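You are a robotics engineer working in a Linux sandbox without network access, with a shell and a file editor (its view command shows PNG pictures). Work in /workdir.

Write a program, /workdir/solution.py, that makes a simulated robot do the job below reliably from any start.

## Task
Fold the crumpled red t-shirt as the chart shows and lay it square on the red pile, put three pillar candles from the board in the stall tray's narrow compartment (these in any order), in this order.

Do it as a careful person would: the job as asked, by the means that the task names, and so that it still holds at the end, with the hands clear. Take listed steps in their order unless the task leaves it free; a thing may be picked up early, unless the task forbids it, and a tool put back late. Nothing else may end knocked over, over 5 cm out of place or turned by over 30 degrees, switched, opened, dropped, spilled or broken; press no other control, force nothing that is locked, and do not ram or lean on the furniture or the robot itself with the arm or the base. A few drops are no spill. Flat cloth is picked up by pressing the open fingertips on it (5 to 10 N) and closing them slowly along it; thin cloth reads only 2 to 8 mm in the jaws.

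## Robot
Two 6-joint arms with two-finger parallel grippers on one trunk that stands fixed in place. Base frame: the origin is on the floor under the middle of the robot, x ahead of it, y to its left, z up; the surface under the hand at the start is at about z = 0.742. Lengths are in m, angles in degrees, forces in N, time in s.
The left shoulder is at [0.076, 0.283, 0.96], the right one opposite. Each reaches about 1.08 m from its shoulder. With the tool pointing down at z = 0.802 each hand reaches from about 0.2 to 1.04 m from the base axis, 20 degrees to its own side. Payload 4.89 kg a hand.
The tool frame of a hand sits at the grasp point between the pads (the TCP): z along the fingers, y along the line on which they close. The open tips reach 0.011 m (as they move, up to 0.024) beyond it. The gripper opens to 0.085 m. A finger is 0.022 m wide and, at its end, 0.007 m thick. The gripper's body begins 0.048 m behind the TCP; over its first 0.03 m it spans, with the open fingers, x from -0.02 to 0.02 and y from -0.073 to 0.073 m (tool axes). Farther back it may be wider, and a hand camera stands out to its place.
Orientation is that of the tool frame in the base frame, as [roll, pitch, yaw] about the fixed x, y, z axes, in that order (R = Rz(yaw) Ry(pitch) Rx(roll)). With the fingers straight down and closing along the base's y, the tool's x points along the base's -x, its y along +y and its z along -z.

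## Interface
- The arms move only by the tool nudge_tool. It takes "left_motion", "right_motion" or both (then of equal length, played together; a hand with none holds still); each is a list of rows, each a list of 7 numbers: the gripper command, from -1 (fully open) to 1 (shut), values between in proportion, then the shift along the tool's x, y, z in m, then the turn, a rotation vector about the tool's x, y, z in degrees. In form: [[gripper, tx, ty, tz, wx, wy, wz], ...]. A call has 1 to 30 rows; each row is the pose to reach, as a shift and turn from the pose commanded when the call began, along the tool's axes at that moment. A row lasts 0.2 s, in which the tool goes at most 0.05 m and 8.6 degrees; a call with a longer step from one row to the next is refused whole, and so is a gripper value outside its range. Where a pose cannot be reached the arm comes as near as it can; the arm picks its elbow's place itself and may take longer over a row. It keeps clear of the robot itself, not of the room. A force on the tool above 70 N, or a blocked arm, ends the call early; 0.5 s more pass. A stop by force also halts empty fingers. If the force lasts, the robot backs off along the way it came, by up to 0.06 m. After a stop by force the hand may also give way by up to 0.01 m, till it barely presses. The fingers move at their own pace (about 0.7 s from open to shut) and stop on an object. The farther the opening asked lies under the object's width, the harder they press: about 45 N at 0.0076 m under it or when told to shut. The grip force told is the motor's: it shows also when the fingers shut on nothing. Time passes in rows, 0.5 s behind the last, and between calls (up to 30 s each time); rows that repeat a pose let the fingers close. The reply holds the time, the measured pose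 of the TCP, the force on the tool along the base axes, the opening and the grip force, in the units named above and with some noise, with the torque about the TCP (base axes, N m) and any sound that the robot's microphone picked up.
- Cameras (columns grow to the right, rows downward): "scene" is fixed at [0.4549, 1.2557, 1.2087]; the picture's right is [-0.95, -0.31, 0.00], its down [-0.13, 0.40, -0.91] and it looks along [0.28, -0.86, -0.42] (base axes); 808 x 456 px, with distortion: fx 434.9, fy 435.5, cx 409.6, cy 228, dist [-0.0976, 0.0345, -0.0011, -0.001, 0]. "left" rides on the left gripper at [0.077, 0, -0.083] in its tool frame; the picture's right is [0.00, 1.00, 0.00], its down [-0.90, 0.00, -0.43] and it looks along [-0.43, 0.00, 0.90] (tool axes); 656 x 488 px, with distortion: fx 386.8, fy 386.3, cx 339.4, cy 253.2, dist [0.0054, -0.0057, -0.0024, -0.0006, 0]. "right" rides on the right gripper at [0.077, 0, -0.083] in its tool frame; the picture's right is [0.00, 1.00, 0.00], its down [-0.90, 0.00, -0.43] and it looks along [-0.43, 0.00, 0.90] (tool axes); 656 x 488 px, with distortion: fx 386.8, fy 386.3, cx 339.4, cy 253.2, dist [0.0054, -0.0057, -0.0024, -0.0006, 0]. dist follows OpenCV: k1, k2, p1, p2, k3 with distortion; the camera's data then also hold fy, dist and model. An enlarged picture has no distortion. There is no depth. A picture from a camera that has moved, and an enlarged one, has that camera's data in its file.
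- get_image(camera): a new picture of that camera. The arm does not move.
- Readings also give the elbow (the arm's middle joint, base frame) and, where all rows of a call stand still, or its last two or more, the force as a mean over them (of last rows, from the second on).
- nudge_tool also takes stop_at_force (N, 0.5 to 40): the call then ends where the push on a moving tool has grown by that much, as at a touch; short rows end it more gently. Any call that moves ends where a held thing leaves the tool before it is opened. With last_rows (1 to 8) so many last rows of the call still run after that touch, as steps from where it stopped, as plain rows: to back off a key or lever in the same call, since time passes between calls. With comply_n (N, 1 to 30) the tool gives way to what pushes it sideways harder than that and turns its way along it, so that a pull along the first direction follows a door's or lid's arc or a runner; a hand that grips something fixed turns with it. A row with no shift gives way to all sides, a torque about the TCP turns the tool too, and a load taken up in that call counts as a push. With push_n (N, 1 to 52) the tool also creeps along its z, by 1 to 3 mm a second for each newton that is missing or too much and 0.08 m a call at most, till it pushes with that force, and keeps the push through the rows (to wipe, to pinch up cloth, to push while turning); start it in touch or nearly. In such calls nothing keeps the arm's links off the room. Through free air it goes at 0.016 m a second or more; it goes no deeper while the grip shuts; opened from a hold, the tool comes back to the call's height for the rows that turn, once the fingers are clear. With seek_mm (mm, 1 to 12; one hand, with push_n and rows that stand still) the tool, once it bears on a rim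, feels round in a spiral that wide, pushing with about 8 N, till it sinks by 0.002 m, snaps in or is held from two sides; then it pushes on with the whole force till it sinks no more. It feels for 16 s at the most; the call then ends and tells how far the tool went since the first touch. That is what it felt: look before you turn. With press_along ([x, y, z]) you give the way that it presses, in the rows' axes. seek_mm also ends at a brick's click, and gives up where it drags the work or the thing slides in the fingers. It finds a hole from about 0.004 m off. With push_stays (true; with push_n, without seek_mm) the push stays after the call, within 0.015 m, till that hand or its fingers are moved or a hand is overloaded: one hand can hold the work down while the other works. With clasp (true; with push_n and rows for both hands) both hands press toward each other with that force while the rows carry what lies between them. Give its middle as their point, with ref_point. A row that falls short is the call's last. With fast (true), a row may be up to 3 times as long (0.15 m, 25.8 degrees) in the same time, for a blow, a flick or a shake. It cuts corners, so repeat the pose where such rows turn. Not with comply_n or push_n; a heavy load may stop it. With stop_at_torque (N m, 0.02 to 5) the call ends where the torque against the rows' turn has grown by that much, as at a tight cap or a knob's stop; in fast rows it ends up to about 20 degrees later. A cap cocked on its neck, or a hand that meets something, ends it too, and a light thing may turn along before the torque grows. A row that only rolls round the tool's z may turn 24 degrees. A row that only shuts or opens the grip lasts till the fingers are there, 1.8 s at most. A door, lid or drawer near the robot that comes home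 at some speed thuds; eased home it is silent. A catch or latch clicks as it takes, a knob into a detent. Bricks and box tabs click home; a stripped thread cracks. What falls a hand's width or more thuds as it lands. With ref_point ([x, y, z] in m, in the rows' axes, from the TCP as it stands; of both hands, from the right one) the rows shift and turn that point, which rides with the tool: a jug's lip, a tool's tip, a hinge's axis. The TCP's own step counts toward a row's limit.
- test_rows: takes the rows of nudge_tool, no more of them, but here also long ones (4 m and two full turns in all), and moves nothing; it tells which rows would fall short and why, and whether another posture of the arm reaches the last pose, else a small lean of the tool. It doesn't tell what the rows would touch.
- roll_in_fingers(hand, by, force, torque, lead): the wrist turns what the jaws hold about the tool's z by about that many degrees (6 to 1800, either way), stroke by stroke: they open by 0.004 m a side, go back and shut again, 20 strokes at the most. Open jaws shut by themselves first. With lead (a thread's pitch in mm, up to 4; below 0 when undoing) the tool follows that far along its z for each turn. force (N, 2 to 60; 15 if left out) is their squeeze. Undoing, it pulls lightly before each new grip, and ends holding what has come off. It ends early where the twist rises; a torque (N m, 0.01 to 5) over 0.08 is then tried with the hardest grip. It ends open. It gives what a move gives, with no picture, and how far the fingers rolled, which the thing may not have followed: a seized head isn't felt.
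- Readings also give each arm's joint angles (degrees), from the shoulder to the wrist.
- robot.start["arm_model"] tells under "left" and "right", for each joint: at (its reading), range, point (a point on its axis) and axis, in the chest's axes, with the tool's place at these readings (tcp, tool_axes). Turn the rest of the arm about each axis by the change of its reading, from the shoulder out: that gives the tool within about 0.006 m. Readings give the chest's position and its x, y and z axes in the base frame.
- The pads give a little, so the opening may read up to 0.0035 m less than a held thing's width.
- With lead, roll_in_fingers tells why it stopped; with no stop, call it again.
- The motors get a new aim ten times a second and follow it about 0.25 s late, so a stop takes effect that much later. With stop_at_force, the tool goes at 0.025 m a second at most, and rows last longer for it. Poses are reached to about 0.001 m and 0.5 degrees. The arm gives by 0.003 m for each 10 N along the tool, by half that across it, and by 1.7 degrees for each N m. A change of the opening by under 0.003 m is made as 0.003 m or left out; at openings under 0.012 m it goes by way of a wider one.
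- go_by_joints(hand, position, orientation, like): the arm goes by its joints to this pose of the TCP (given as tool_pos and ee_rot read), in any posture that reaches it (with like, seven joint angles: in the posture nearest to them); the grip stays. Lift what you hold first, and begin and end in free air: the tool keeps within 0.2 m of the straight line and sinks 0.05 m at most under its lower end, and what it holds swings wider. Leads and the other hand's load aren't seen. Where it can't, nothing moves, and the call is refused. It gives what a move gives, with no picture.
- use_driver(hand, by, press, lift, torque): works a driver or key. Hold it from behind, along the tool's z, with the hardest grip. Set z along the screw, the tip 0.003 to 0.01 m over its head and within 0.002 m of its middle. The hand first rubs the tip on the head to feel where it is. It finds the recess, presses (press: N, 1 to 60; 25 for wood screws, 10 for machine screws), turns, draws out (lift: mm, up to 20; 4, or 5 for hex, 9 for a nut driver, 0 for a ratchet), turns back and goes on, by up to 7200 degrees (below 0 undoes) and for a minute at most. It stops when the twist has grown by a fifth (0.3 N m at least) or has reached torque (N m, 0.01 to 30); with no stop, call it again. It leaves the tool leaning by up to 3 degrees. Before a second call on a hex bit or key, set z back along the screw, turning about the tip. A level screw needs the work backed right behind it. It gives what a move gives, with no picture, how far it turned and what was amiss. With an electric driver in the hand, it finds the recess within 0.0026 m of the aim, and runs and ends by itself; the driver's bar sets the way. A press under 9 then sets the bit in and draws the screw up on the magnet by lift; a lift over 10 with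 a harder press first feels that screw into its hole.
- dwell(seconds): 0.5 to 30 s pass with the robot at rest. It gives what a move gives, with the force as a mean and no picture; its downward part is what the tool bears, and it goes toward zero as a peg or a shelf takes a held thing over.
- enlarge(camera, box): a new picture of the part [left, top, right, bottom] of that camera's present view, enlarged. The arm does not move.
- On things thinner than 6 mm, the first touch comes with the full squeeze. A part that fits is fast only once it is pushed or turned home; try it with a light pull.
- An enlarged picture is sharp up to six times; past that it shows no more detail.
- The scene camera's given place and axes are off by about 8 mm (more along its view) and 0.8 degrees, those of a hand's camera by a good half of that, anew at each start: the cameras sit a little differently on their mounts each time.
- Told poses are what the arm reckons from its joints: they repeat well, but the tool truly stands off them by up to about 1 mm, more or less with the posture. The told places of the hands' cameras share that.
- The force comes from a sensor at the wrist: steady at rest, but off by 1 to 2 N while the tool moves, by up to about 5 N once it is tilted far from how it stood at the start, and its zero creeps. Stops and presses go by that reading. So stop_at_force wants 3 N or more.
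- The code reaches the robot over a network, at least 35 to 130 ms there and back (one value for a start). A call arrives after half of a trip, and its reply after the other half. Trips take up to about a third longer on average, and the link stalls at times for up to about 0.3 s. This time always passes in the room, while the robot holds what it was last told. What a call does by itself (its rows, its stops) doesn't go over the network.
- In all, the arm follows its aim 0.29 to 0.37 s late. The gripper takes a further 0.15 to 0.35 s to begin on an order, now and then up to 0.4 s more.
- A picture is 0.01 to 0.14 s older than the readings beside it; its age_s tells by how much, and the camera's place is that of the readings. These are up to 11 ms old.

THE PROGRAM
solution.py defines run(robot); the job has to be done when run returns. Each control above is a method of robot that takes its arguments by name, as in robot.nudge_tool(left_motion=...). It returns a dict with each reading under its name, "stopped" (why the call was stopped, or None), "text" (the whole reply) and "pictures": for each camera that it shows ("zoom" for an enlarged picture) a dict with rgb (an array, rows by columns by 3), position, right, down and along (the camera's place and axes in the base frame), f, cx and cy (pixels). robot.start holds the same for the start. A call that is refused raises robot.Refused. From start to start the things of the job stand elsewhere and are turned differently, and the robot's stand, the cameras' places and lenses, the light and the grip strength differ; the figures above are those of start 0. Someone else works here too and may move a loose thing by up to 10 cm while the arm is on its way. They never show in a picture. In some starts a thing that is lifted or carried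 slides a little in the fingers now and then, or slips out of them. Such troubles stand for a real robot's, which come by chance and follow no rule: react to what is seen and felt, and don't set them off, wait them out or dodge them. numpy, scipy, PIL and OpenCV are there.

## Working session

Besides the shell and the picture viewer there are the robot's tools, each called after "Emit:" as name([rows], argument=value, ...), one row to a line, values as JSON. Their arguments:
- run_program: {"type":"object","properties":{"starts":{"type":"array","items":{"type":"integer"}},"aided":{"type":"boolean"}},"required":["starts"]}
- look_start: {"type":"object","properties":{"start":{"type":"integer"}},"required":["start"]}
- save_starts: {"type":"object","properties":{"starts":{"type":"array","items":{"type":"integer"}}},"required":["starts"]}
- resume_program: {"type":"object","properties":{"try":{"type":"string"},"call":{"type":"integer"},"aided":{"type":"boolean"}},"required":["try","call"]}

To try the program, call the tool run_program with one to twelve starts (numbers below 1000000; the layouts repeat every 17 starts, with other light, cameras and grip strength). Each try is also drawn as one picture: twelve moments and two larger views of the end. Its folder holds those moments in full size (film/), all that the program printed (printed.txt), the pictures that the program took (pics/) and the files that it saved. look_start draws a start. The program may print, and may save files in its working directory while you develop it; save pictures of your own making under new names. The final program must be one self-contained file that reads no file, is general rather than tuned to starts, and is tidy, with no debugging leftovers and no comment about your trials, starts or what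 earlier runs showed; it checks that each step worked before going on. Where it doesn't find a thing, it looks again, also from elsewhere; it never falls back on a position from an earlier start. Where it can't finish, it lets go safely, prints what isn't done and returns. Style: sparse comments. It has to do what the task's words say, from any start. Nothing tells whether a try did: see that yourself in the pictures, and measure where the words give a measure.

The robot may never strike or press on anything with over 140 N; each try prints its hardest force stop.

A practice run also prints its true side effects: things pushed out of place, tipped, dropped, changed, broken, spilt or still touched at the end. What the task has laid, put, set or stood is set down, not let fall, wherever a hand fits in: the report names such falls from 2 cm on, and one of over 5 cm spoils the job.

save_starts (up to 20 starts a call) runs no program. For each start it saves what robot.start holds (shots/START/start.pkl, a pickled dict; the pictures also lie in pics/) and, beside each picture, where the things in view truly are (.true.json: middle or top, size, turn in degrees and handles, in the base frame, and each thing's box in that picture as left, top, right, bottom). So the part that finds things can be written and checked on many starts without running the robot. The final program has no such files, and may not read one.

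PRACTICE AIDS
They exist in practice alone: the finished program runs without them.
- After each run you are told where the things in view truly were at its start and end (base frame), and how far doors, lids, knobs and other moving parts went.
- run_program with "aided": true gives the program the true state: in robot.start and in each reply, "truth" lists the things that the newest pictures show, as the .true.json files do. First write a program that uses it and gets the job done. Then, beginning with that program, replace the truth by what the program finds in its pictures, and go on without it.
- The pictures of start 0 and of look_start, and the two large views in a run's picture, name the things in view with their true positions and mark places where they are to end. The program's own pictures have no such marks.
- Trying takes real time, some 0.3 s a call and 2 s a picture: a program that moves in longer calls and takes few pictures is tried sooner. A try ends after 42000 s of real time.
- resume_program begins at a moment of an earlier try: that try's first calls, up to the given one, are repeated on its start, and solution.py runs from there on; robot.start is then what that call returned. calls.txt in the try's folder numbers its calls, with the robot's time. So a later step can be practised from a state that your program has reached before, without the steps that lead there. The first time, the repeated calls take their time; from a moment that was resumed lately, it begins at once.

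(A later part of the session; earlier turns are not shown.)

```bash
cd /workdir && cat src/50_layout.py src/60_routes.py
```

```text
# ---------------------------------------------------------------- where to work

Layout = namedtuple('Layout', 'cost flat side drags')
Handover = namedtuple('Handover', 'cost tray rest')
TABLE_BOUNDS = [(0.3, 1.1), (-0.7, 0.7), (-60, 60)]
SLIDE_BOUNDS = [(-0.4, 0.4), (-0.5, 0.5), (-50, 50)]
DRAG_BOUNDS = [(0, 0.16), (0, 0.16)]
# The pile stays, is slid nearer, or is slid nearer once the packet has been made aside.
HANDOVERS = [(0, []), (3, SLIDE_BOUNDS), (14, SLIDE_BOUNDS + TABLE_BOUNDS)]


def cheapest(cost, bounds, count=200):
    """Differential evolution; the cost function rates a whole population at once."""
    rng = np.random.default_rng(0)
    low, high = np.reshape(bounds, (-1, 2)).T
    x = rng.uniform(low, high, (count, len(low)))
    costs = cost(x.T[..., None]) + np.zeros(count)
    for _ in range(20 * len(low)):
        leaders = x[rng.choice(np.argsort(costs)[:count // 4], count)]
        step = leaders - x + rng.permutation(x) - rng.permutation(x)
        trial = np.clip(x + rng.uniform(0.4, 0.9, (count, 1)) * step, (x + low) / 2, (x + high) / 2)
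        trial_costs = cost(trial.T[..., None])
        better = trial_costs < costs
        x[better], costs[better] = trial[better], trial_costs[better]
    return costs.min(), x[costs.argmin()]


def place_from(x):
    return Place(np.stack(x[:2], -1), x[2])


def excess(amount, scale):
    return (np.maximum(amount, 0).max(-1) / scale) ** 2


def reach_cost(hand, xy, lean_line=None):
    """Leaning adds reach; a pinching hand can lean along one line only."""
    offset = xy - ARM_BASE[hand][:2]
    gain = 1.25 if lean_line is None else abs(dot(unit(offset), toward(lean_line)))
    distance = length(offset)
    return (excess(distance - 0.915 - 0.095 * gain, 0.007) + excess(distance - 0.88, 0.13)
            + excess(0.39 - distance, 0.01) + excess(0.29 - xy[..., 0], 0.01))


def pair_cost(place, ahead, half_span, lean_line=None):
    return sum(reach_cost(h, place.point(ahead, SIDE[h] * half_span), lean_line) for h in HANDS)


def crowding(gaps, least=0.008):
    return excess(least - gaps, 0.007) + excess(least + 0.03 - gaps, 0.05)


def knocking(bench, xy, least=0.02):
    gaps = bench.off_tall(xy)
    return crowding(gaps, least) + excess(least - 0.012 - gaps, 0.001)


def after_tuck(shirt, side, drags):
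    """Where the shirt lies once its two grips have been drawn outward by so much more."""
    turn = side * (drags[0] - drags[1]) / np.subtract(*TUCK_GRIPS)
    middle = np.mean(TUCK_GRIPS)
    return shirt.shifted(middle, side * (TUCK_DRAG + sum(drags) / 2), np.degrees(turn)).shifted(-middle)


def strip_box(shirt):
    return Box(shirt.shifted(HEM / 2), -HEM / 2, FOLDED)


def flat_cost(bench, shirt):
    body, sleeves = shirt.point(*patch(HEM, -0.02, BODY)), shirt.point(*mirrored(SLEEVE).T)
    return (crowding(bench.clear(body), 0.0) + knocking(bench, body)
            + crowding(bench.off_tall(sleeves)) + excess(-bench.clear(sleeves), 0.05)
            + excess(-bench.inside(body), 0.07) + pair_cost(shirt, [-0.5, SHOULDER[0]], SHOULDER[1]))


def tuck_cost(bench, shirt, side, drags):
    after = after_tuck(shirt, side, drags)
    line = side * FOLD_LINE
    reach = [sum(reach_cost(hand, shirt.point([ahead], line), shirt.heading)
                 + 0.5 * reach_cost(hand, shirt.point([ahead], line - 0.17 * side))
                 + 0.5 * reach_cost(hand, after.point([ahead], line))
                 for hand, ahead in zip(hands, TUCK_GRIPS)) for hands in (HANDS, HANDS[::-1])]
    return (np.minimum(*reach) + crowding(bench.clear(after.point(*patch(HEM, 0, FOLDED + 0.02))))
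            + excess(0.02 - bench.inside(shirt.point(TUCK_GRIPS, line)), 0.018)
            + excess(-bench.inside(after.point([HEM], line)), 0.05)
            + excess(sum(drags), 0.2) + excess(abs(drags[0] - drags[1]), 0.07))


def handover_places(bench, x):
    return (bench.stall.tray.shifted(*x[:3]) if len(x) else None), (place_from(x[3:]) if len(x) > 3 else None)


def carried_along(place, before, after):
    return after.shifted(*before.local(place.xy), place.heading - before.heading)


def handover_cost(bench, cloth, grip, x):
    """Of taking the cloth in this box, so far ahead of its middle, to the pile."""
    def carry(box, ahead, goal):
        return (pair_cost(box.place, [ahead], WAIST_GRIP, box.place.heading + 90)
                + pair_cost(goal, [-PACKET, PACKET], WAIST_GRIP))

    tray, rest = handover_places(bench, x)
    home, pile = bench.stall.tray, bench.stall.pile.place
    if tray is None:
        return carry(cloth, grip, pile)
    cost = excess(np.hypot(*x[:2]), 0.3) + excess(abs(x[2]), 30)
    if rest is not None:
        packet = rest.point(*patch(-PACKET - 0.02, PACKET + 0.01, FOLDED + 0.005))
        cost = cost + carry(cloth, grip, rest) + crowding(np.minimum(bench.clear(packet), bench.inside(packet)))
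        cloth, grip = Box(rest, PACKET + 0.005, FOLDED + 0.005), 0.02 - PACKET
    for share in (0.6, 1):
        place = home.shifted(*share * x[:3])
        border = place.point(*patch(-TRAY_HALF[0], *TRAY_HALF))
        cost = (cost + crowding(np.minimum(bench.off_things(border), outside(cloth, border)), 0.015)
                + excess(0.11 - bench.inside(place.point([0])), 0.01) + excess(-bench.inside(border), 0.07))
    return cost + carry(cloth, grip, carried_along(pile, home, tray))


def plan_handover(bench, cloth, grip, ways=HANDOVERS):
    plans = []
    for bother, bounds in ways:
        if all(plan.cost > bother for plan in plans):
            cost, x = cheapest(lambda x: handover_cost(bench, cloth, grip, x), bounds)
            plans.append(Handover(cost + bother, *handover_places(bench, x)))
    return min(plans, key=lambda plan: plan.cost)


def plan_layout(bench, shirt=None, orders=((1, -1), (-1, 1))):
    """Where to spread the shirt, unless it lies already, and how to tuck it so that all grips are in reach."""
    def cost(x, order):
        place = place_from(x)
        total = 0 if shirt else flat_cost(bench, place)
        for side, drags in zip(order, (x[3:5], x[5:7])):
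            total = total + tuck_cost(bench, place, side, drags)
            place = after_tuck(place, side, drags)
        return total + handover_cost(bench, strip_box(place), 0, x[7:])

    plans = []
    spots = [(value, value) for value in (*shirt.xy, shirt.heading)] if shirt else TABLE_BOUNDS
    for (bother, bounds), order in itertools.product(HANDOVERS, orders):
        if all(plan.cost > bother for plan in plans):
            total, x = cheapest(lambda x: cost(x, order), spots + 2 * DRAG_BOUNDS + bounds)
            plans.append(Layout(total + bother, place_from(x), order[0], x[3:5]))
    return min(plans, key=lambda plan: plan.cost)


# The way of the hand that trails the shirt: ahead of where its far end comes to lie, and height.
TRAIL = [(-0.18, 0.68), (-0.18, 0.59), (0.28, 0.35)]
# To draw the hanging shirt onto the table, collar first: the cloth's slack, ahead and height of the hand
# at the sleeve, and of the hand at the hem from there.
DRAW = [(0.016, 0.06, 0.24, 0, 0.36), (0.016, 0.05, 0.14, 0, 0.36), (0.018, -0.11, 0.025, 0, 0.36),
        (0.04, -0.11, 0.02, -0.33, 0.02), (0.04, -0.11, 0.16, -0.33, 0.02)]
SLEEVE_GRIP = 0.22
DRAWN = np.concatenate([polyline((0.04, left), (-0.29 + 0.83 * left, left)) for left in np.linspace(-0.15, 0.15, 7)]
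                       + [polyline((-0.04, 0.16), (-0.08, 0.23)), polyline((-0.02, -0.2), (-0.45, -0.2)),
                          polyline((-0.08, -0.22), (-0.36, -0.22))])
HIGH_REACH = 0.92


def height_cost(bench, hand, xy):
    return excess(distance_from(hand, xy) - HIGH_REACH, 0.01) + excess(0.05 - bench.off_shelves(xy), 0.01)


def plan_lift(bench, hand, start):
    def cost(x):
        xy = np.stack(x, -1)
        return height_cost(bench, hand, xy) + excess(length(xy - start), 0.05)

    return cheapest(cost, TABLE_BOUNDS[:2])[1]


def plan_trail(bench, holder, slant=0):
    """The far end falls to the side to which the held corner is slanted."""
    def cost(x):
        place = place_from(x)
        end = place.shifted(0, 0.4 * aside).point(*patch(-0.06, 0.1, 0.1))
        lane = place.shifted(0, 0.2 * aside).point(*patch(-0.19, 0.2, 0.07))
        first, last = place.point([TRAIL[0][0]]), place.point([TRAIL[-1][0]])
        return (0.3 * crowding(np.minimum(bench.clear(end), bench.inside(end) - 0.03))
                + knocking(bench, lane, 0.05) + excess(0.03 - bench.clear(lane), 0.04)
                + excess(0.05 - bench.inside(lane), 0.1) + excess(abs(place.heading - sideways), 50)
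                + reach_cost(OTHER[holder], place.point([-0.05, 0.03], [0, aside])) + reach_cost(holder, last)
                + height_cost(bench, holder, first)
                + excess(0.3 - length(first - PARK[OTHER[holder]].tip[:2]), 0.02))

    sideways, aside = 90 * SIDE[holder], 0.12 * np.sign(slant)
    total, x = cheapest(cost, TABLE_BOUNDS[:2] + [(sideways - 80, sideways + 80)])
    return total, place_from(x)


def plan_draw(bench, holder):
    def cost(x):
        place = place_from(x)
        area, collar = place.point(*(DRAWN * (1, -side)).T), place.point(*patch(-0.12, 0.03, 0.17))
        return (pair_cost(place, [SHOULDER[0] + 0.03], SHOULDER[1]) + excess(abs(place.heading), 40)
                + reach_cost(OTHER[holder], place.point([DRAW[0][1]], -side * SLEEVE_GRIP))
                + reach_cost(holder, place.point([HEM + 0.02], side * BODY))
                + height_cost(bench, holder, place.point([DRAW[0][1]], side * SLEEVE_GRIP))
                + knocking(bench, area) + excess(-bench.clear(area), 0.04) + excess(0.01 - bench.clear(collar), 0.015)
                + excess(0.05 - bench.clear(place.point([-0.11, -0.05], -side * SLEEVE_GRIP)), 0.015)
                + excess(0.04 - bench.inside(place.point(-0.25, [-0.2, 0.2])), 0.02))

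    side = SIDE[holder]
    return place_from(cheapest(cost, TABLE_BOUNDS)[1])


def plan_relay(bench):
    """A free spot that both hands reach."""
    def cost(x):
        xy = np.stack(x, -1)
        return sum(reach_cost(h, xy) for h in HANDS) + crowding(np.minimum(bench.clear(xy), bench.inside(xy)), 0.06)

    return cheapest(cost, TABLE_BOUNDS[:2])[1]


# ---------------------------------------------------------------- how to get there

# Fingertips by hand, the yaw across which they close, and the lean wished for.
Station = namedtuple('Station', 'tips yaw lean pinch', defaults=((0, 0), False))
LEANS = np.array([lean for lean in itertools.product(range(-70, 71, 10), repeat=2) if np.hypot(*lean) < 73])
IMPOSSIBLE = 1e4
PINCH_COSTS = (LEANS[:, 0] / 15) ** 2 + excess(abs(LEANS[:, :1]) - 30, 2) + IMPOSSIBLE * (LEANS[:, 1] != 0)


def smoothest(leans, rolls, costs, rigid):
    """The cheapest chain of leans, one for each point of a way; a rigid load keeps its lean."""
    total, origins = costs[0], []
    for i in range(1, len(costs)):
        change = (length(leans[i - 1][:, None] - leans[i]) / 20) ** 2
        if rigid:
            change = IMPOSSIBLE * (1 - np.eye(len(LEANS)))
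        steps = total[:, None] + change + IMPOSSIBLE * (abs(rolls[i - 1][:, None] - rolls[i]) > 90)
        origins.append(steps.argmin(0))
        total = steps.min(0) + costs[i]
    picks = [total.argmin()]
    for origin in reversed(origins):
        picks.insert(0, origin[picks[0]])
    return total.min(), (np.arange(len(picks)), np.array(picks))


def best_route(bench, choices, twists, held, rigid):
    """Legs of poses, one leg a station, for the best of these (penalty, stations)."""
    least, legs = 200, None
    for penalty, stations in sorted(choices, key=lambda choice: choice[0]):
        if penalty >= least:
            break
        hands = list(stations[0].tips)
        idle = [arm_shape(hand, held.get(hand, PARK[hand]))[0] for hand in HANDS if hand not in hands]
        ends = np.cumsum([0] + [1 + int(max(abs(b.yaw - a.yaw) / 30,
                                            *(length(b.tips[h] - a.tips[h]) / 0.15 for h in hands)))
                                for a, b in zip(stations, stations[1:])])
        shares = np.stack([np.interp(range(ends[-1] + 1), ends, row) for row in np.eye(len(ends))], 1)
        options = {hand: [] for hand in hands}
        for hand, flip, twist in itertools.product(hands, (0, 180), twists):
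            yaws = shares @ [[s.yaw + flip + twist] for s in stations]
            poses = Pose((shares @ [s.tips[hand] for s in stations])[:, None], tool(yaws, *LEANS.T))
            balls, margin = arm_shape(hand, poses)
            if margin.max(1).min() < 0:
                continue
            leans = Place(0, yaws).point(*LEANS.T) - (shares @ [s.lean for s in stations])[:, None]
            costs = ((length(leans) / 50) ** 2 + excess(0.002 - bench.headroom(balls)[..., 1:], 0.002)
                     + IMPOSSIBLE * (margin < 0) + (twist / 12) ** 2 / len(yaws))
            costs[ends[[s.pinch for s in stations]]] += PINCH_COSTS
            if hand in held:
                costs[0] += 6 * (3 - (poses.R[0] * held[hand].R).sum((1, 2)))
            options[hand].append((costs.min(1).sum(), poses, balls, leans, costs))
        for choice in sorted(itertools.product(*options.values()), key=lambda c: sum(o[0] for o in c)):
            if penalty + sum(option[0] for option in choice) >= least:
                break
            for order in itertools.permutations(zip(hands, choice)):
                total, way, others = penalty, {}, idle
                for hand, (_, poses, balls, leans, costs) in order:
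                    for gap in (arms_gap(balls, other) for other in others):
                        costs = costs + IMPOSSIBLE * (gap < 0.012) + excess(0.05 - gap[..., None], 0.012)
                    cost, picks = smoothest(leans, posture(hand, poses)[..., 5], costs, rigid)
                    total, others = total + cost, [balls[picks][:, None]]
                    way[hand] = list(map(Pose, poses.tip[:, 0], poses.R[picks]))
                if total < least:
                    least, legs = total, [[{h: way[h][i + 1] for h in hands} for i in range(a, b)]
                                          for a, b in zip([-1, *ends], ends)]
    if legs is None:
        raise Setback('the arms found no way')
    return legs


def swing(start, goal, straight):
    """Poses between two, by the joints; the fingertips may keep to straight lines."""
    path = [dict(start) for _ in range(16)]
    for hand in goal:
        postures = np.linspace(posture(hand, start[hand]), posture(hand, goal[hand]), len(path))
        for poses, q, tip in zip(path, postures, np.linspace(start[hand].tip, goal[hand].tip, len(path))):
            poses[hand] = Pose(tip, pose_of(hand, q).R) if straight else pose_of(hand, q)
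    return path[1:]


def slack(bench, path):
    """For each pose, how far the arms are from their limits, each other and all else."""
    poses = {hand: Pose(*map(np.array, zip(*(stop[hand] for stop in path)))) for hand in HANDS}
    balls, gaps = map(list, zip(*(arm_shape(hand, poses[hand]) for hand in HANDS)))
    gaps.append(arms_gap(*balls) - 0.025)
    if bench:
        gaps += [bench.headroom(arm).min(-1) - 0.012 for arm in balls]
    return np.min(gaps, 0)


def free_way(bench, start, goal, tether=np.inf):
    def raised(poses, z):
        return {h: Pose(at_height(poses[h].tip, max(poses[h].tip[2], z)), poses[h].R) for h in goal}

    ends = slack(bench, [start, {**start, **goal}]).min()
    detours = [[]] + [[raised(start, z), raised(goal, z)] for z in (0.92, 1.1)]
    detours += [[raised(start, 0.92), {h: PARK[h] for h in goal}, raised(goal, 0.92)]]
    detours += [[{h: Pose(PARK[h].tip, poses[h].R) for h in goal}] for poses in (start, goal)]
    orders = [[goal]] + [[[hand], [OTHER[hand]]] for hand in HANDS if len(goal) == 2]
    ways = []
    for order, detour, straight in itertools.product(orders, detours, (True, False)):
        path = [start]
        for stop, hands in itertools.product(detour + [goal], order):
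            path += swing(path[-1], {hand: stop[hand] for hand in hands}, straight)
        span = max(length(poses[LEFT].tip - poses[RIGHT].tip) for poses in path)
        least = min(slack(bench, path).min() - min(ends, 0), tether - span)
        if least > -0.001:
            return path
        ways.append((least, path))
    least, path = max(ways, key=lambda way: way[0])
    if least < -0.012:
        raise Setback('the arms found no free way')
    return path
```

```bash
cd /workdir && cat src/70_worker.py
```

```text
# ---------------------------------------------------------------- looking and reaching

CAMERA = np.array([0.077, 0, -0.083 - TIP])
TABLE_GUESS = 0.742


def sighting(target, distance, R, off_axis):
    """The pose that shows the target so many degrees off the fingers' direction."""
    cos, sin = toward(off_axis)
    return Pose(target - R @ (CAMERA + distance * np.array([-sin, 0, cos])), R)


class Worker:
    def __init__(self, robot):
        self.robot, self.arms = robot, Arms(robot)
        self.bench = self.home = None
        self.mounts, self.tints, self.holding = {}, {}, set()

    def alone(self, poses):
        """These poses, with an idle hand out of the way."""
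        return {**{hand: PARK[hand] for hand in HANDS if hand not in self.holding}, **poses}

    def route(self, *choices, twists=(0, -15, 15, -30, 30), rigid=False):
        """Each choice is a list of stations, or a penalty and such a list."""
        choices = [choice if isinstance(choice, tuple) else (0, choice) for choice in choices]
        return best_route(self.bench, choices, twists, self.arms.poses(self.holding), rigid)

    def travel(self, goal, opening=None, tether=np.inf):
        path = free_way(self.bench, self.arms.poses(), goal, tether)
        self.arms.move(list(goal), Step(path, opening, 0.22))

    def follow(self, *legs, speed=0.2):
        self.arms.move(list(legs[0][0]), *(Step(leg, speed=speed) for leg in legs))

    def grasp(self, down, opening, width):
        hand, = down[-1]
        self.holding.add(hand)
        self.follow(down, speed=0.1)
        self.arms.move([hand], Step(opening=opening))
        if abs(self.arms.width(hand) - width) > 0.004:
            raise Setback('the fingers missed their hold')

    def release(self, opening, *legs):
        hands, self.holding = list(self.holding), set()
        self.arms.move(hands, Step(opening=opening), *(Step(leg, speed=0.08) for leg in legs[:-1]), Step(legs[-1]))

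    def picture(self, hand):
        return self.robot.get_image(camera=hand)['pictures'][hand]

    def look(self, hand):
        return View(self.picture(hand), self.mounts[hand], self.tints[hand])

    def overlook(self, xy, distance, offsets, hand=None):
        """Views from above of points ahead and left of a spot, as seen from the arm's base."""
        hand = hand or nearer_hand(xy)
        place, views = Place(xy, outward(hand, xy)), []
        for offset in offsets:
            target = at_height(place.point(*offset), self.bench.z)
            goals = [self.alone({hand: sighting(target, distance, tool(place.heading, lean), 14)})
                     for lean in sorted(range(-44, 45, 3), key=lambda lean: abs(lean + 14))]
            slacks = slack(self.bench, [{**self.arms.poses(), **goal} for goal in goals])
            self.travel(goals[np.minimum(slacks, 0.005).argmax()], FULL_OPEN)
            views.append(self.look(hand))
        return views

    def survey(self):
        middle = np.mean([pose.tip[1] for pose in self.arms.poses().values()]) + 0.1
        lanes = {LEFT: 0.24 + 0.7 * middle, RIGHT: -0.22 + 0.5 * middle}
        shots = []
        for x, z, yaw, ahead, aside in [(0.42, 1.22, 0, -20, 0), (0.6, 1.25, 0, 5, 0),
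                                        (0.66, 1.18, -75, 5, 15), (0.66, 1.18, 75, -5, -15)]:
            self.travel({h: Pose(np.array([x, lanes[h], z]), tool(yaw * SIDE[h], ahead, aside * SIDE[h]))
                         for h in HANDS}, FULL_OPEN)
            shots += [(hand, self.picture(hand)) for hand in HANDS]
        self.mounts = fit_mounts(shots)
        self.tints = {hand: table_tint([p for h, p in shots if h == hand]) for hand in HANDS}
        views = [View(picture, self.mounts[hand], self.tints[hand]) for hand, picture in shots]
        self.bench = Bench(views, self.touch_table(ROOM.depth(bare_table(views, TABLE_GUESS))))
        self.see_candles(self.bench.board)

    def touch_table(self, room):
        merits = {h: np.minimum(room, 0.15) - 0.3 * abs(distance_from(h, ROOM.xy) - 0.65) for h in HANDS}
        hand = max(HANDS, key=lambda h: merits[h].max())
        xy = ROOM.xy.reshape(-1, 2)[merits[hand].argmax()]
        above = {hand: Pose(at_height(xy, TABLE_GUESS + 0.25), tool(outward(hand, xy)))}
        self.travel(self.alone(above), 0.015)
        self.follow([moved(above, -0.225 * UP)])
        if not self.arms.move([hand], Step([moved(above, -0.28 * UP)], speed=0.02), stop_at_force=5):
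            raise Setback('the table was not felt')
        self.arms.move([hand], Step(rows=4), push_n=3)
        z = self.arms.pose(hand).tip[2]
        self.follow([above])
        return z

    def see_candles(self, xy, view=None, around=0.22):
        """Renew what is known of the standing candles near a spot."""
        view = view or self.overlook(xy, 0.5, [(0, 0)])[0]
        grid, top = Grid(Place(xy, 0), around, around, 0.002), self.bench.z + BOARD_TOP + CANDLE_HEIGHT
        in_sight = grid.depth(view.shows(at_height(grid.xy, top)) & (length(grid.xy - xy) < around))
        seen = find_candles(view, grid, top)
        unseen = [candle for candle in self.bench.candles if grid.sample(in_sight, candle) < 0.03]
        self.bench.update(candles=distinct(seen + unseen))
        return seen

    def see_stall(self, beside=None):
        """Find the tray again. With no shirt beside it, the shirt covers the pile."""
        bench, (tray, pile) = self.bench, self.bench.stall
        grid = Grid(tray, 0.33, 0.29, 0.002)
        allowed = (bench.inside(grid.xy) > 0.005) | (bench.off_tray(grid.xy) < 0.005)
        if beside:
            allowed &= outside(beside, grid.xy) > 0.008
        for offset in [(0, 0), (-0.1, 0), (0.1, 0.06), (0.1, -0.06)]:
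            views = self.overlook(tray.xy, 0.56, [offset])
            stall = find_stall(views, grid, bench.z, allowed)
            if stall:
                covered = pile._replace(place=carried_along(pile.place, tray, stall.tray))
                bench.update(stall=stall if beside else Stall(stall.tray, covered))
                return views[0]
        raise Setback('the stall tray was not found')
```

```bash
cd /workdir && cat src/80_folding.py
```

```text
# ---------------------------------------------------------------- folding

FIRM_PINCH = 0.0022
SLANT = 32  # of a held corner against the way that it is trailed
# The way of the hands that tuck a side: outward from its fold line, and height.
TUCK = [(-0.17, 0.18), (-0.17, 0.145), (-0.08, 0.065), (-0.04, 0.035), (0.005, 0.012)]
# The way of the hands that hold the shoulders: ahead, height and lean.
LAY_OUT = [(-0.288, 0.55, 0), (-0.438, 0.47, 0), (-0.166, 0.18, 20), (0, 0.012, 25), (0, 0.04, 25), (-0.03, 0.14, 20)]


class Folder(Worker):
    def __init__(self, robot):
        super().__init__(robot)
        self.slants, self.poor_ends, self.lays = itertools.cycle([-SLANT, SLANT]), [], 0

    def pair(self, place, ahead, half_span, height, lean=0.0, pinch=False):
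        """A station of both hands side by side, closing along the place's heading."""
        tips = {h: at_height(place.point(ahead, SIDE[h] * half_span), self.bench.z + height) for h in HANDS}
        return Station(tips, place.heading + 90, lean * toward(place.heading), pinch)

    def pinch(self, above, down, opening, feel=False):
        arms, hands = self.arms, list(above[-1])
        self.travel(self.alone(above[-1]), opening)
        self.holding.update(hands)
        for _ in range(3):
            spots = {hand: down[-1][hand] for hand in hands}
            if feel:
                arms.move(hands, Step([moved(spots, -0.015 * UP)], speed=0.025), stop_at_force=4)
            else:
                self.follow([{h: Pose(tip + (0.003 + 0.011 * abs(R[2, 0])) * UP, R) for h, (tip, R) in spots.items()}])
            arms.move(hands, Step(rows=3), push_n=6)
            if any(arms.pose(hand).tip[2] > spots[hand].tip[2] + 0.012 for hand in hands):
                raise Setback('the fingers came down on something else')
            with contextlib.suppress(Setback):
                arms.move(hands, Step(opening=0, rows=2), push_n=6)
                hands = [hand for hand in hands if arms.width(hand) < FIRM_PINCH]
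            if not hands:
                return
            opening += 0.008
            arms.move(hands, Step(opening=0.015), Step([moved(arms.poses(hands), 0.03 * UP)]), Step(opening=opening))
        raise Setback('the cloth would not be pinched')

    def check_hold(self):
        if not all(map(self.arms.grips, self.holding)):
            raise Setback('the cloth is not in the fingers')

    def span(self):
        return length(self.arms.pose(LEFT).tip - self.arms.pose(RIGHT).tip)

    def see_cloth(self, close=False):
        for _ in range(3):
            offsets = [(-0.03, 0)] if close else [(-0.14, 0), (0.12, 0)]
            cloth = Cloth(self.overlook(self.bench.shirt, 0.42 if close else 0.6, offsets), self.bench)
            shift, self.bench.shirt = length(cloth.middle - self.bench.shirt), cloth.middle
            if shift < 0.08:
                break
        return cloth

    def find_shirt(self):
        bench = self.bench
        for spot in (bench.shirt, plan_relay(bench), bench.heap, bench.board, bench.stall.tray.xy):
            bench.shirt = spot
            with contextlib.suppress(Setback):
                return self.see_cloth(close=length(spot - bench.heap) < 0.1)
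        bench.shirt = bench.stall.pile.place.xy
        raise Setback('the shirt was not found')

    def corner(self, cloth, costs):
        """A hand, a sharp corner heading into the cloth, and ways to pinch it; by a rim, closing along it."""
        bench = self.bench
        inward, blunt = cloth.corners()
        spots = cloth.outline + 0.013 * inward
        unfit = excess(0.015 - np.minimum(bench.inside(spots), bench.off_tray(spots))[:, None], 0.005)
        costs = {h: costs[h] + 50 * blunt + unfit + reach_cost(h, spots[:, None], outward(h, spots[:, None]))
                 for h in costs}
        hand = min(costs, key=lambda h: costs[h].min())
        spot, way_in = spots[costs[hand].argmin()], inward[costs[hand].argmin()]
        corner, off_rim, ways = Place(spot, bearing(way_in)), bench.clear(spot), []
        if abs(off_rim) < 0.05:
            around = toward(np.arange(0, 360, 30))
            way_in = np.sign(off_rim) * unit(bench.clear(spot + 0.015 * around) @ around)
        for twist in range(-60, 91, 30):
            xy = spot + max(0.022 + 0.024 * abs(toward(twist)[1]) - abs(off_rim), 0) * way_in
            ways.append((abs(twist) / 10, [Station({hand: at_height(xy, bench.z + z)}, bearing(way_in) + twist,
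                                                   pinch=True) for z in (0.06, 0.012)]))
        return hand, corner, ways

    def trail(self, holder, corner, ways, place, slant):
        """Let the shirt hang from one corner, then drag its lowest part straight on the table."""
        def onward(yaw):
            return [Station({holder: at_height(xy, self.bench.z + z)}, yaw) for xy, z in points]

        points = [(plan_lift(self.bench, holder, corner.xy), TRAIL[0][1])]
        points += [(place.point(ahead), z) for ahead, z in TRAIL]
        turn = wrap(place.heading + slant - corner.heading)
        above, down, *lift, lower, drag = self.route(*(
            (penalty + abs(wrap(more)) / 10,
             way + [Station({holder: way[0].tips[holder] + 0.2 * UP}, way[0].yaw)] + onward(way[0].yaw + turn + more))
            for penalty, way in ways for more in (0, -40, 40, -80, 80, -360 * np.sign(turn))), twists=[0])
        self.pinch(above, down, 0.04, feel=True)
        self.follow(*lift)
        self.check_hold()
        self.bench.shirt = place.xy
        self.follow(lower, drag, speed=0.12)
        self.check_hold()

    def lay_aside(self, holder):
        """Trail the shirt from this hand onto the free table."""
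        place, xy = plan_trail(self.bench, holder)[1], self.arms.pose(holder).tip[:2]
        points = [(plan_lift(self.bench, holder, xy), TRAIL[0][1])]
        points += [(place.point(ahead), z) for ahead, z in TRAIL[:2] + [(0.12, 0.3), (0.16, 0.05)]]
        first, *legs = self.route([Station({holder: at_height(xy, self.bench.z + z)}, 0) for xy, z in points],
                                  twists=range(-60, 91, 30))
        self.travel(self.alone(first[-1]))
        self.bench.shirt = place.xy
        self.follow(*legs)

    def take_far_end(self, hand, place):
        end = place.xy
        for _ in range(3):
            cloth = Cloth(self.overlook(end, 0.42, [(-0.03, 0)], hand), self.bench)
            distances = length(cloth.outline - place.point(0.5))
            aim, end = end, cloth.outline[distances.argmax()]
            if length(end - aim) < 0.1:
                break
        self.pinch(*self.route(*self.corner(cloth, {hand: -400 * distances})[2], twists=[0]), 0.04, feel=True)

    def draw(self, holder, place):
        """Stretch the shirt between the hands and draw what hangs from them onto the table."""
        def station(span, loose, ahead, height, back, higher):
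            sleeve = at_height(place.point(ahead, -side * SLEEVE_GRIP), self.bench.z + height)
            to_hem = unit(at_height(place.point(back, side * (SLEEVE_TIP[1] + BODY)) - place.xy, higher))
            tips = {OTHER[holder]: sleeve, holder: sleeve + (span - loose) * to_hem}
            for tip in tips.values():
                under = Place(tip[:2], place.heading).point(*patch(-0.025, 0.06, 0.025, 0.01))
                tip[2] = max(tip[2], self.bench.z + self.bench.highest(under) + 0.015)
            return Station(tips, place.heading, 30 * toward(place.heading + 40 * side))

        side = SIDE[holder]
        bar, stretch, *_ = self.route([station(self.span(), 0, *DRAW[0][1:])]
                                      + [station(DIAGONAL + 0.03, *step) for step in DRAW])
        self.travel(bar[-1], tether=self.span() + 0.005)
        self.arms.move(HANDS, Step(stretch, speed=0.025), stop_at_force=4)
        self.check_hold()
        self.bench.shirt = place.point(-0.17)
        *legs, up = self.route([station(self.span(), *step) for step in DRAW])
        self.poor_ends = [pose.tip[:2] for pose in up[-1].values() if self.span() < DIAGONAL - 0.026]
        self.follow(*legs)
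        self.release(0.05, up)
        return place

    def unfurl(self, cloth, face_down=None):
        """Take the shirt by two opposite ends; a hand that reaches across turns it over."""
        slants = dict.fromkeys(HANDS, next(self.slants))
        barred = dict.fromkeys(HANDS, 30 * (nearest(cloth.outline, self.poor_ends) < 0.07))
        if face_down:
            slants = {h: SLANT * SIDE[h] for h in HANDS}
            barred = {h: 1000 * length(cloth.outline - face_down.point(HEM, -SIDE[h] * BODY)) for h in HANDS}
        trails = {h: plan_trail(self.bench, h, slants[h]) for h in HANDS}
        holder, corner, ways = self.corner(cloth, {h: barred[h] + 2 * cost - 15 * place.local(cloth.middle)[0]
                                                   for h, (cost, place) in trails.items()})
        self.trail(holder, corner, ways, trails[holder][1], slants[holder])
        self.take_far_end(OTHER[holder], trails[holder][1])
        return self.draw(holder, plan_draw(self.bench, holder))

    def lay_out(self, collar, goal):
        """Lift the shirt by its shoulders and lay it down from the hem on; tell whether the arms could."""
        if collar.grips is None:
            return False
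        (start, half), (end, taut) = between(*collar.grips), between(*goal.point(*collar.spots.T))
        midway = Place((start.point(-0.08) + end.point(LAY_OUT[0][0])) / 2, (start.heading + end.heading) / 2)
        stations = [self.pair(start, 0, half, 0.07), self.pair(start, 0, half, 0, pinch=True),
                    self.pair(start, -0.08, taut - 0.004, 0.42), self.pair(midway, 0, taut - 0.004, 0.52)]
        stations += [self.pair(end, ahead, taut - 0.004, height, lean) for ahead, height, lean in LAY_OUT]
        try:
            above, down, *legs, clear, up = self.route(stations, twists=range(-75, 91, 15))
        except Setback:
            return False
        self.pinch(above, down, 0.03)
        self.follow(*legs[:3])
        self.check_hold()
        self.bench.shirt = goal.point(HEM / 2)
        self.follow(legs[3])
        self.follow(*legs[4:])
        self.release(0.03, clear, up)
        return True

    def spread(self, goal):
        """Bring the shirt to lie flat and face up; tell where, and which sides are untidy."""
        expected, cloth = None, self.find_shirt()
        for _ in range(14):
            collar = cloth.collar(expected)
            shirt, untidy = cloth.fit(collar.place if collar else goal) if expected is goal else (None, [])
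            if shirt and cloth.print_place(shirt):
                return shirt, untidy
            self.lays += 1
            if collar and not shirt and self.lays < 4 and self.lay_out(collar, goal):
                expected = goal
            else:
                self.lays = 0
                expected = self.unfurl(cloth, face_down=shirt)
            cloth = self.see_cloth()
        raise Setback('the shirt would not lie flat')

    def tuck(self, shirt, side, drags, high):
        """Lift the shirt along a fold line and lay it down again over its hanging side and sleeve.

        A high lift also lets the other side drop open.
        """
        def station(hands, place, out, height, stretch=0.008, pinch=False):
            spots = place.point(grips + (stretch, -stretch), side * (FOLD_LINE + out))
            return Station(dict(zip(hands, at_height(spots, self.bench.z + height))), place.heading, pinch=pinch)

        grips, after = np.array(TUCK_GRIPS), after_tuck(shirt, side, drags)
        grips[1] += np.clip(0.012 - self.bench.inside(shirt.point(grips[1], side * FOLD_LINE)), 0, 0.07)
        lifts = [(60 * high, [])] + high * [(0, [(-0.25, 0.4), (-0.37, 0.37)]), (20, [(-0.25, 0.4), (-0.3, 0.33)])]
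        above, down, lift, *lay, clear, up = self.route(*((penalty, [
            station(hands, shirt, 0, 0.07, 0), station(hands, shirt, 0, 0, 0, True),
            *(station(hands, shirt, *spot) for spot in swing_out + TUCK),
            *(station(hands, after, *spot) for spot in ((-0.015, 0.006), (0.01, 0.014), (0, 0.14)))])
            for hands in (HANDS, HANDS[::-1]) for penalty, swing_out in lifts))
        self.pinch(above, down, 0.032)
        self.follow(lift)
        self.check_hold()
        self.bench.shirt = after.point(HEM / 2)
        self.follow(*lay)
        self.release(0.014, clear, up)
        return after

    def fold_sides(self):
        (shirt, untidy), tucked = self.spread(plan_layout(self.bench).flat), []
        for _ in range(7):
            if untidy:
                plan, tucked = plan_layout(self.bench, shirt, [(-untidy[0], untidy[0])]), []
            else:
                plan = plan_layout(self.bench, shirt, itertools.permutations({1, -1} - set(tucked)))
            expected = self.tuck(shirt, plan.side, plan.drags, bool(untidy))
            tucked.append(plan.side)
            cloth, caught = self.see_cloth(), untidy[1:]
            shirt, untidy = cloth.fit(expected, tucked)
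            if not shirt or not cloth.print_place(shirt):
                break
            untidy = untidy or caught
            if len(tucked) == 2 and not untidy:
                return shirt, cloth.print_place(shirt)
        raise Setback('the sides did not fold neatly')
```

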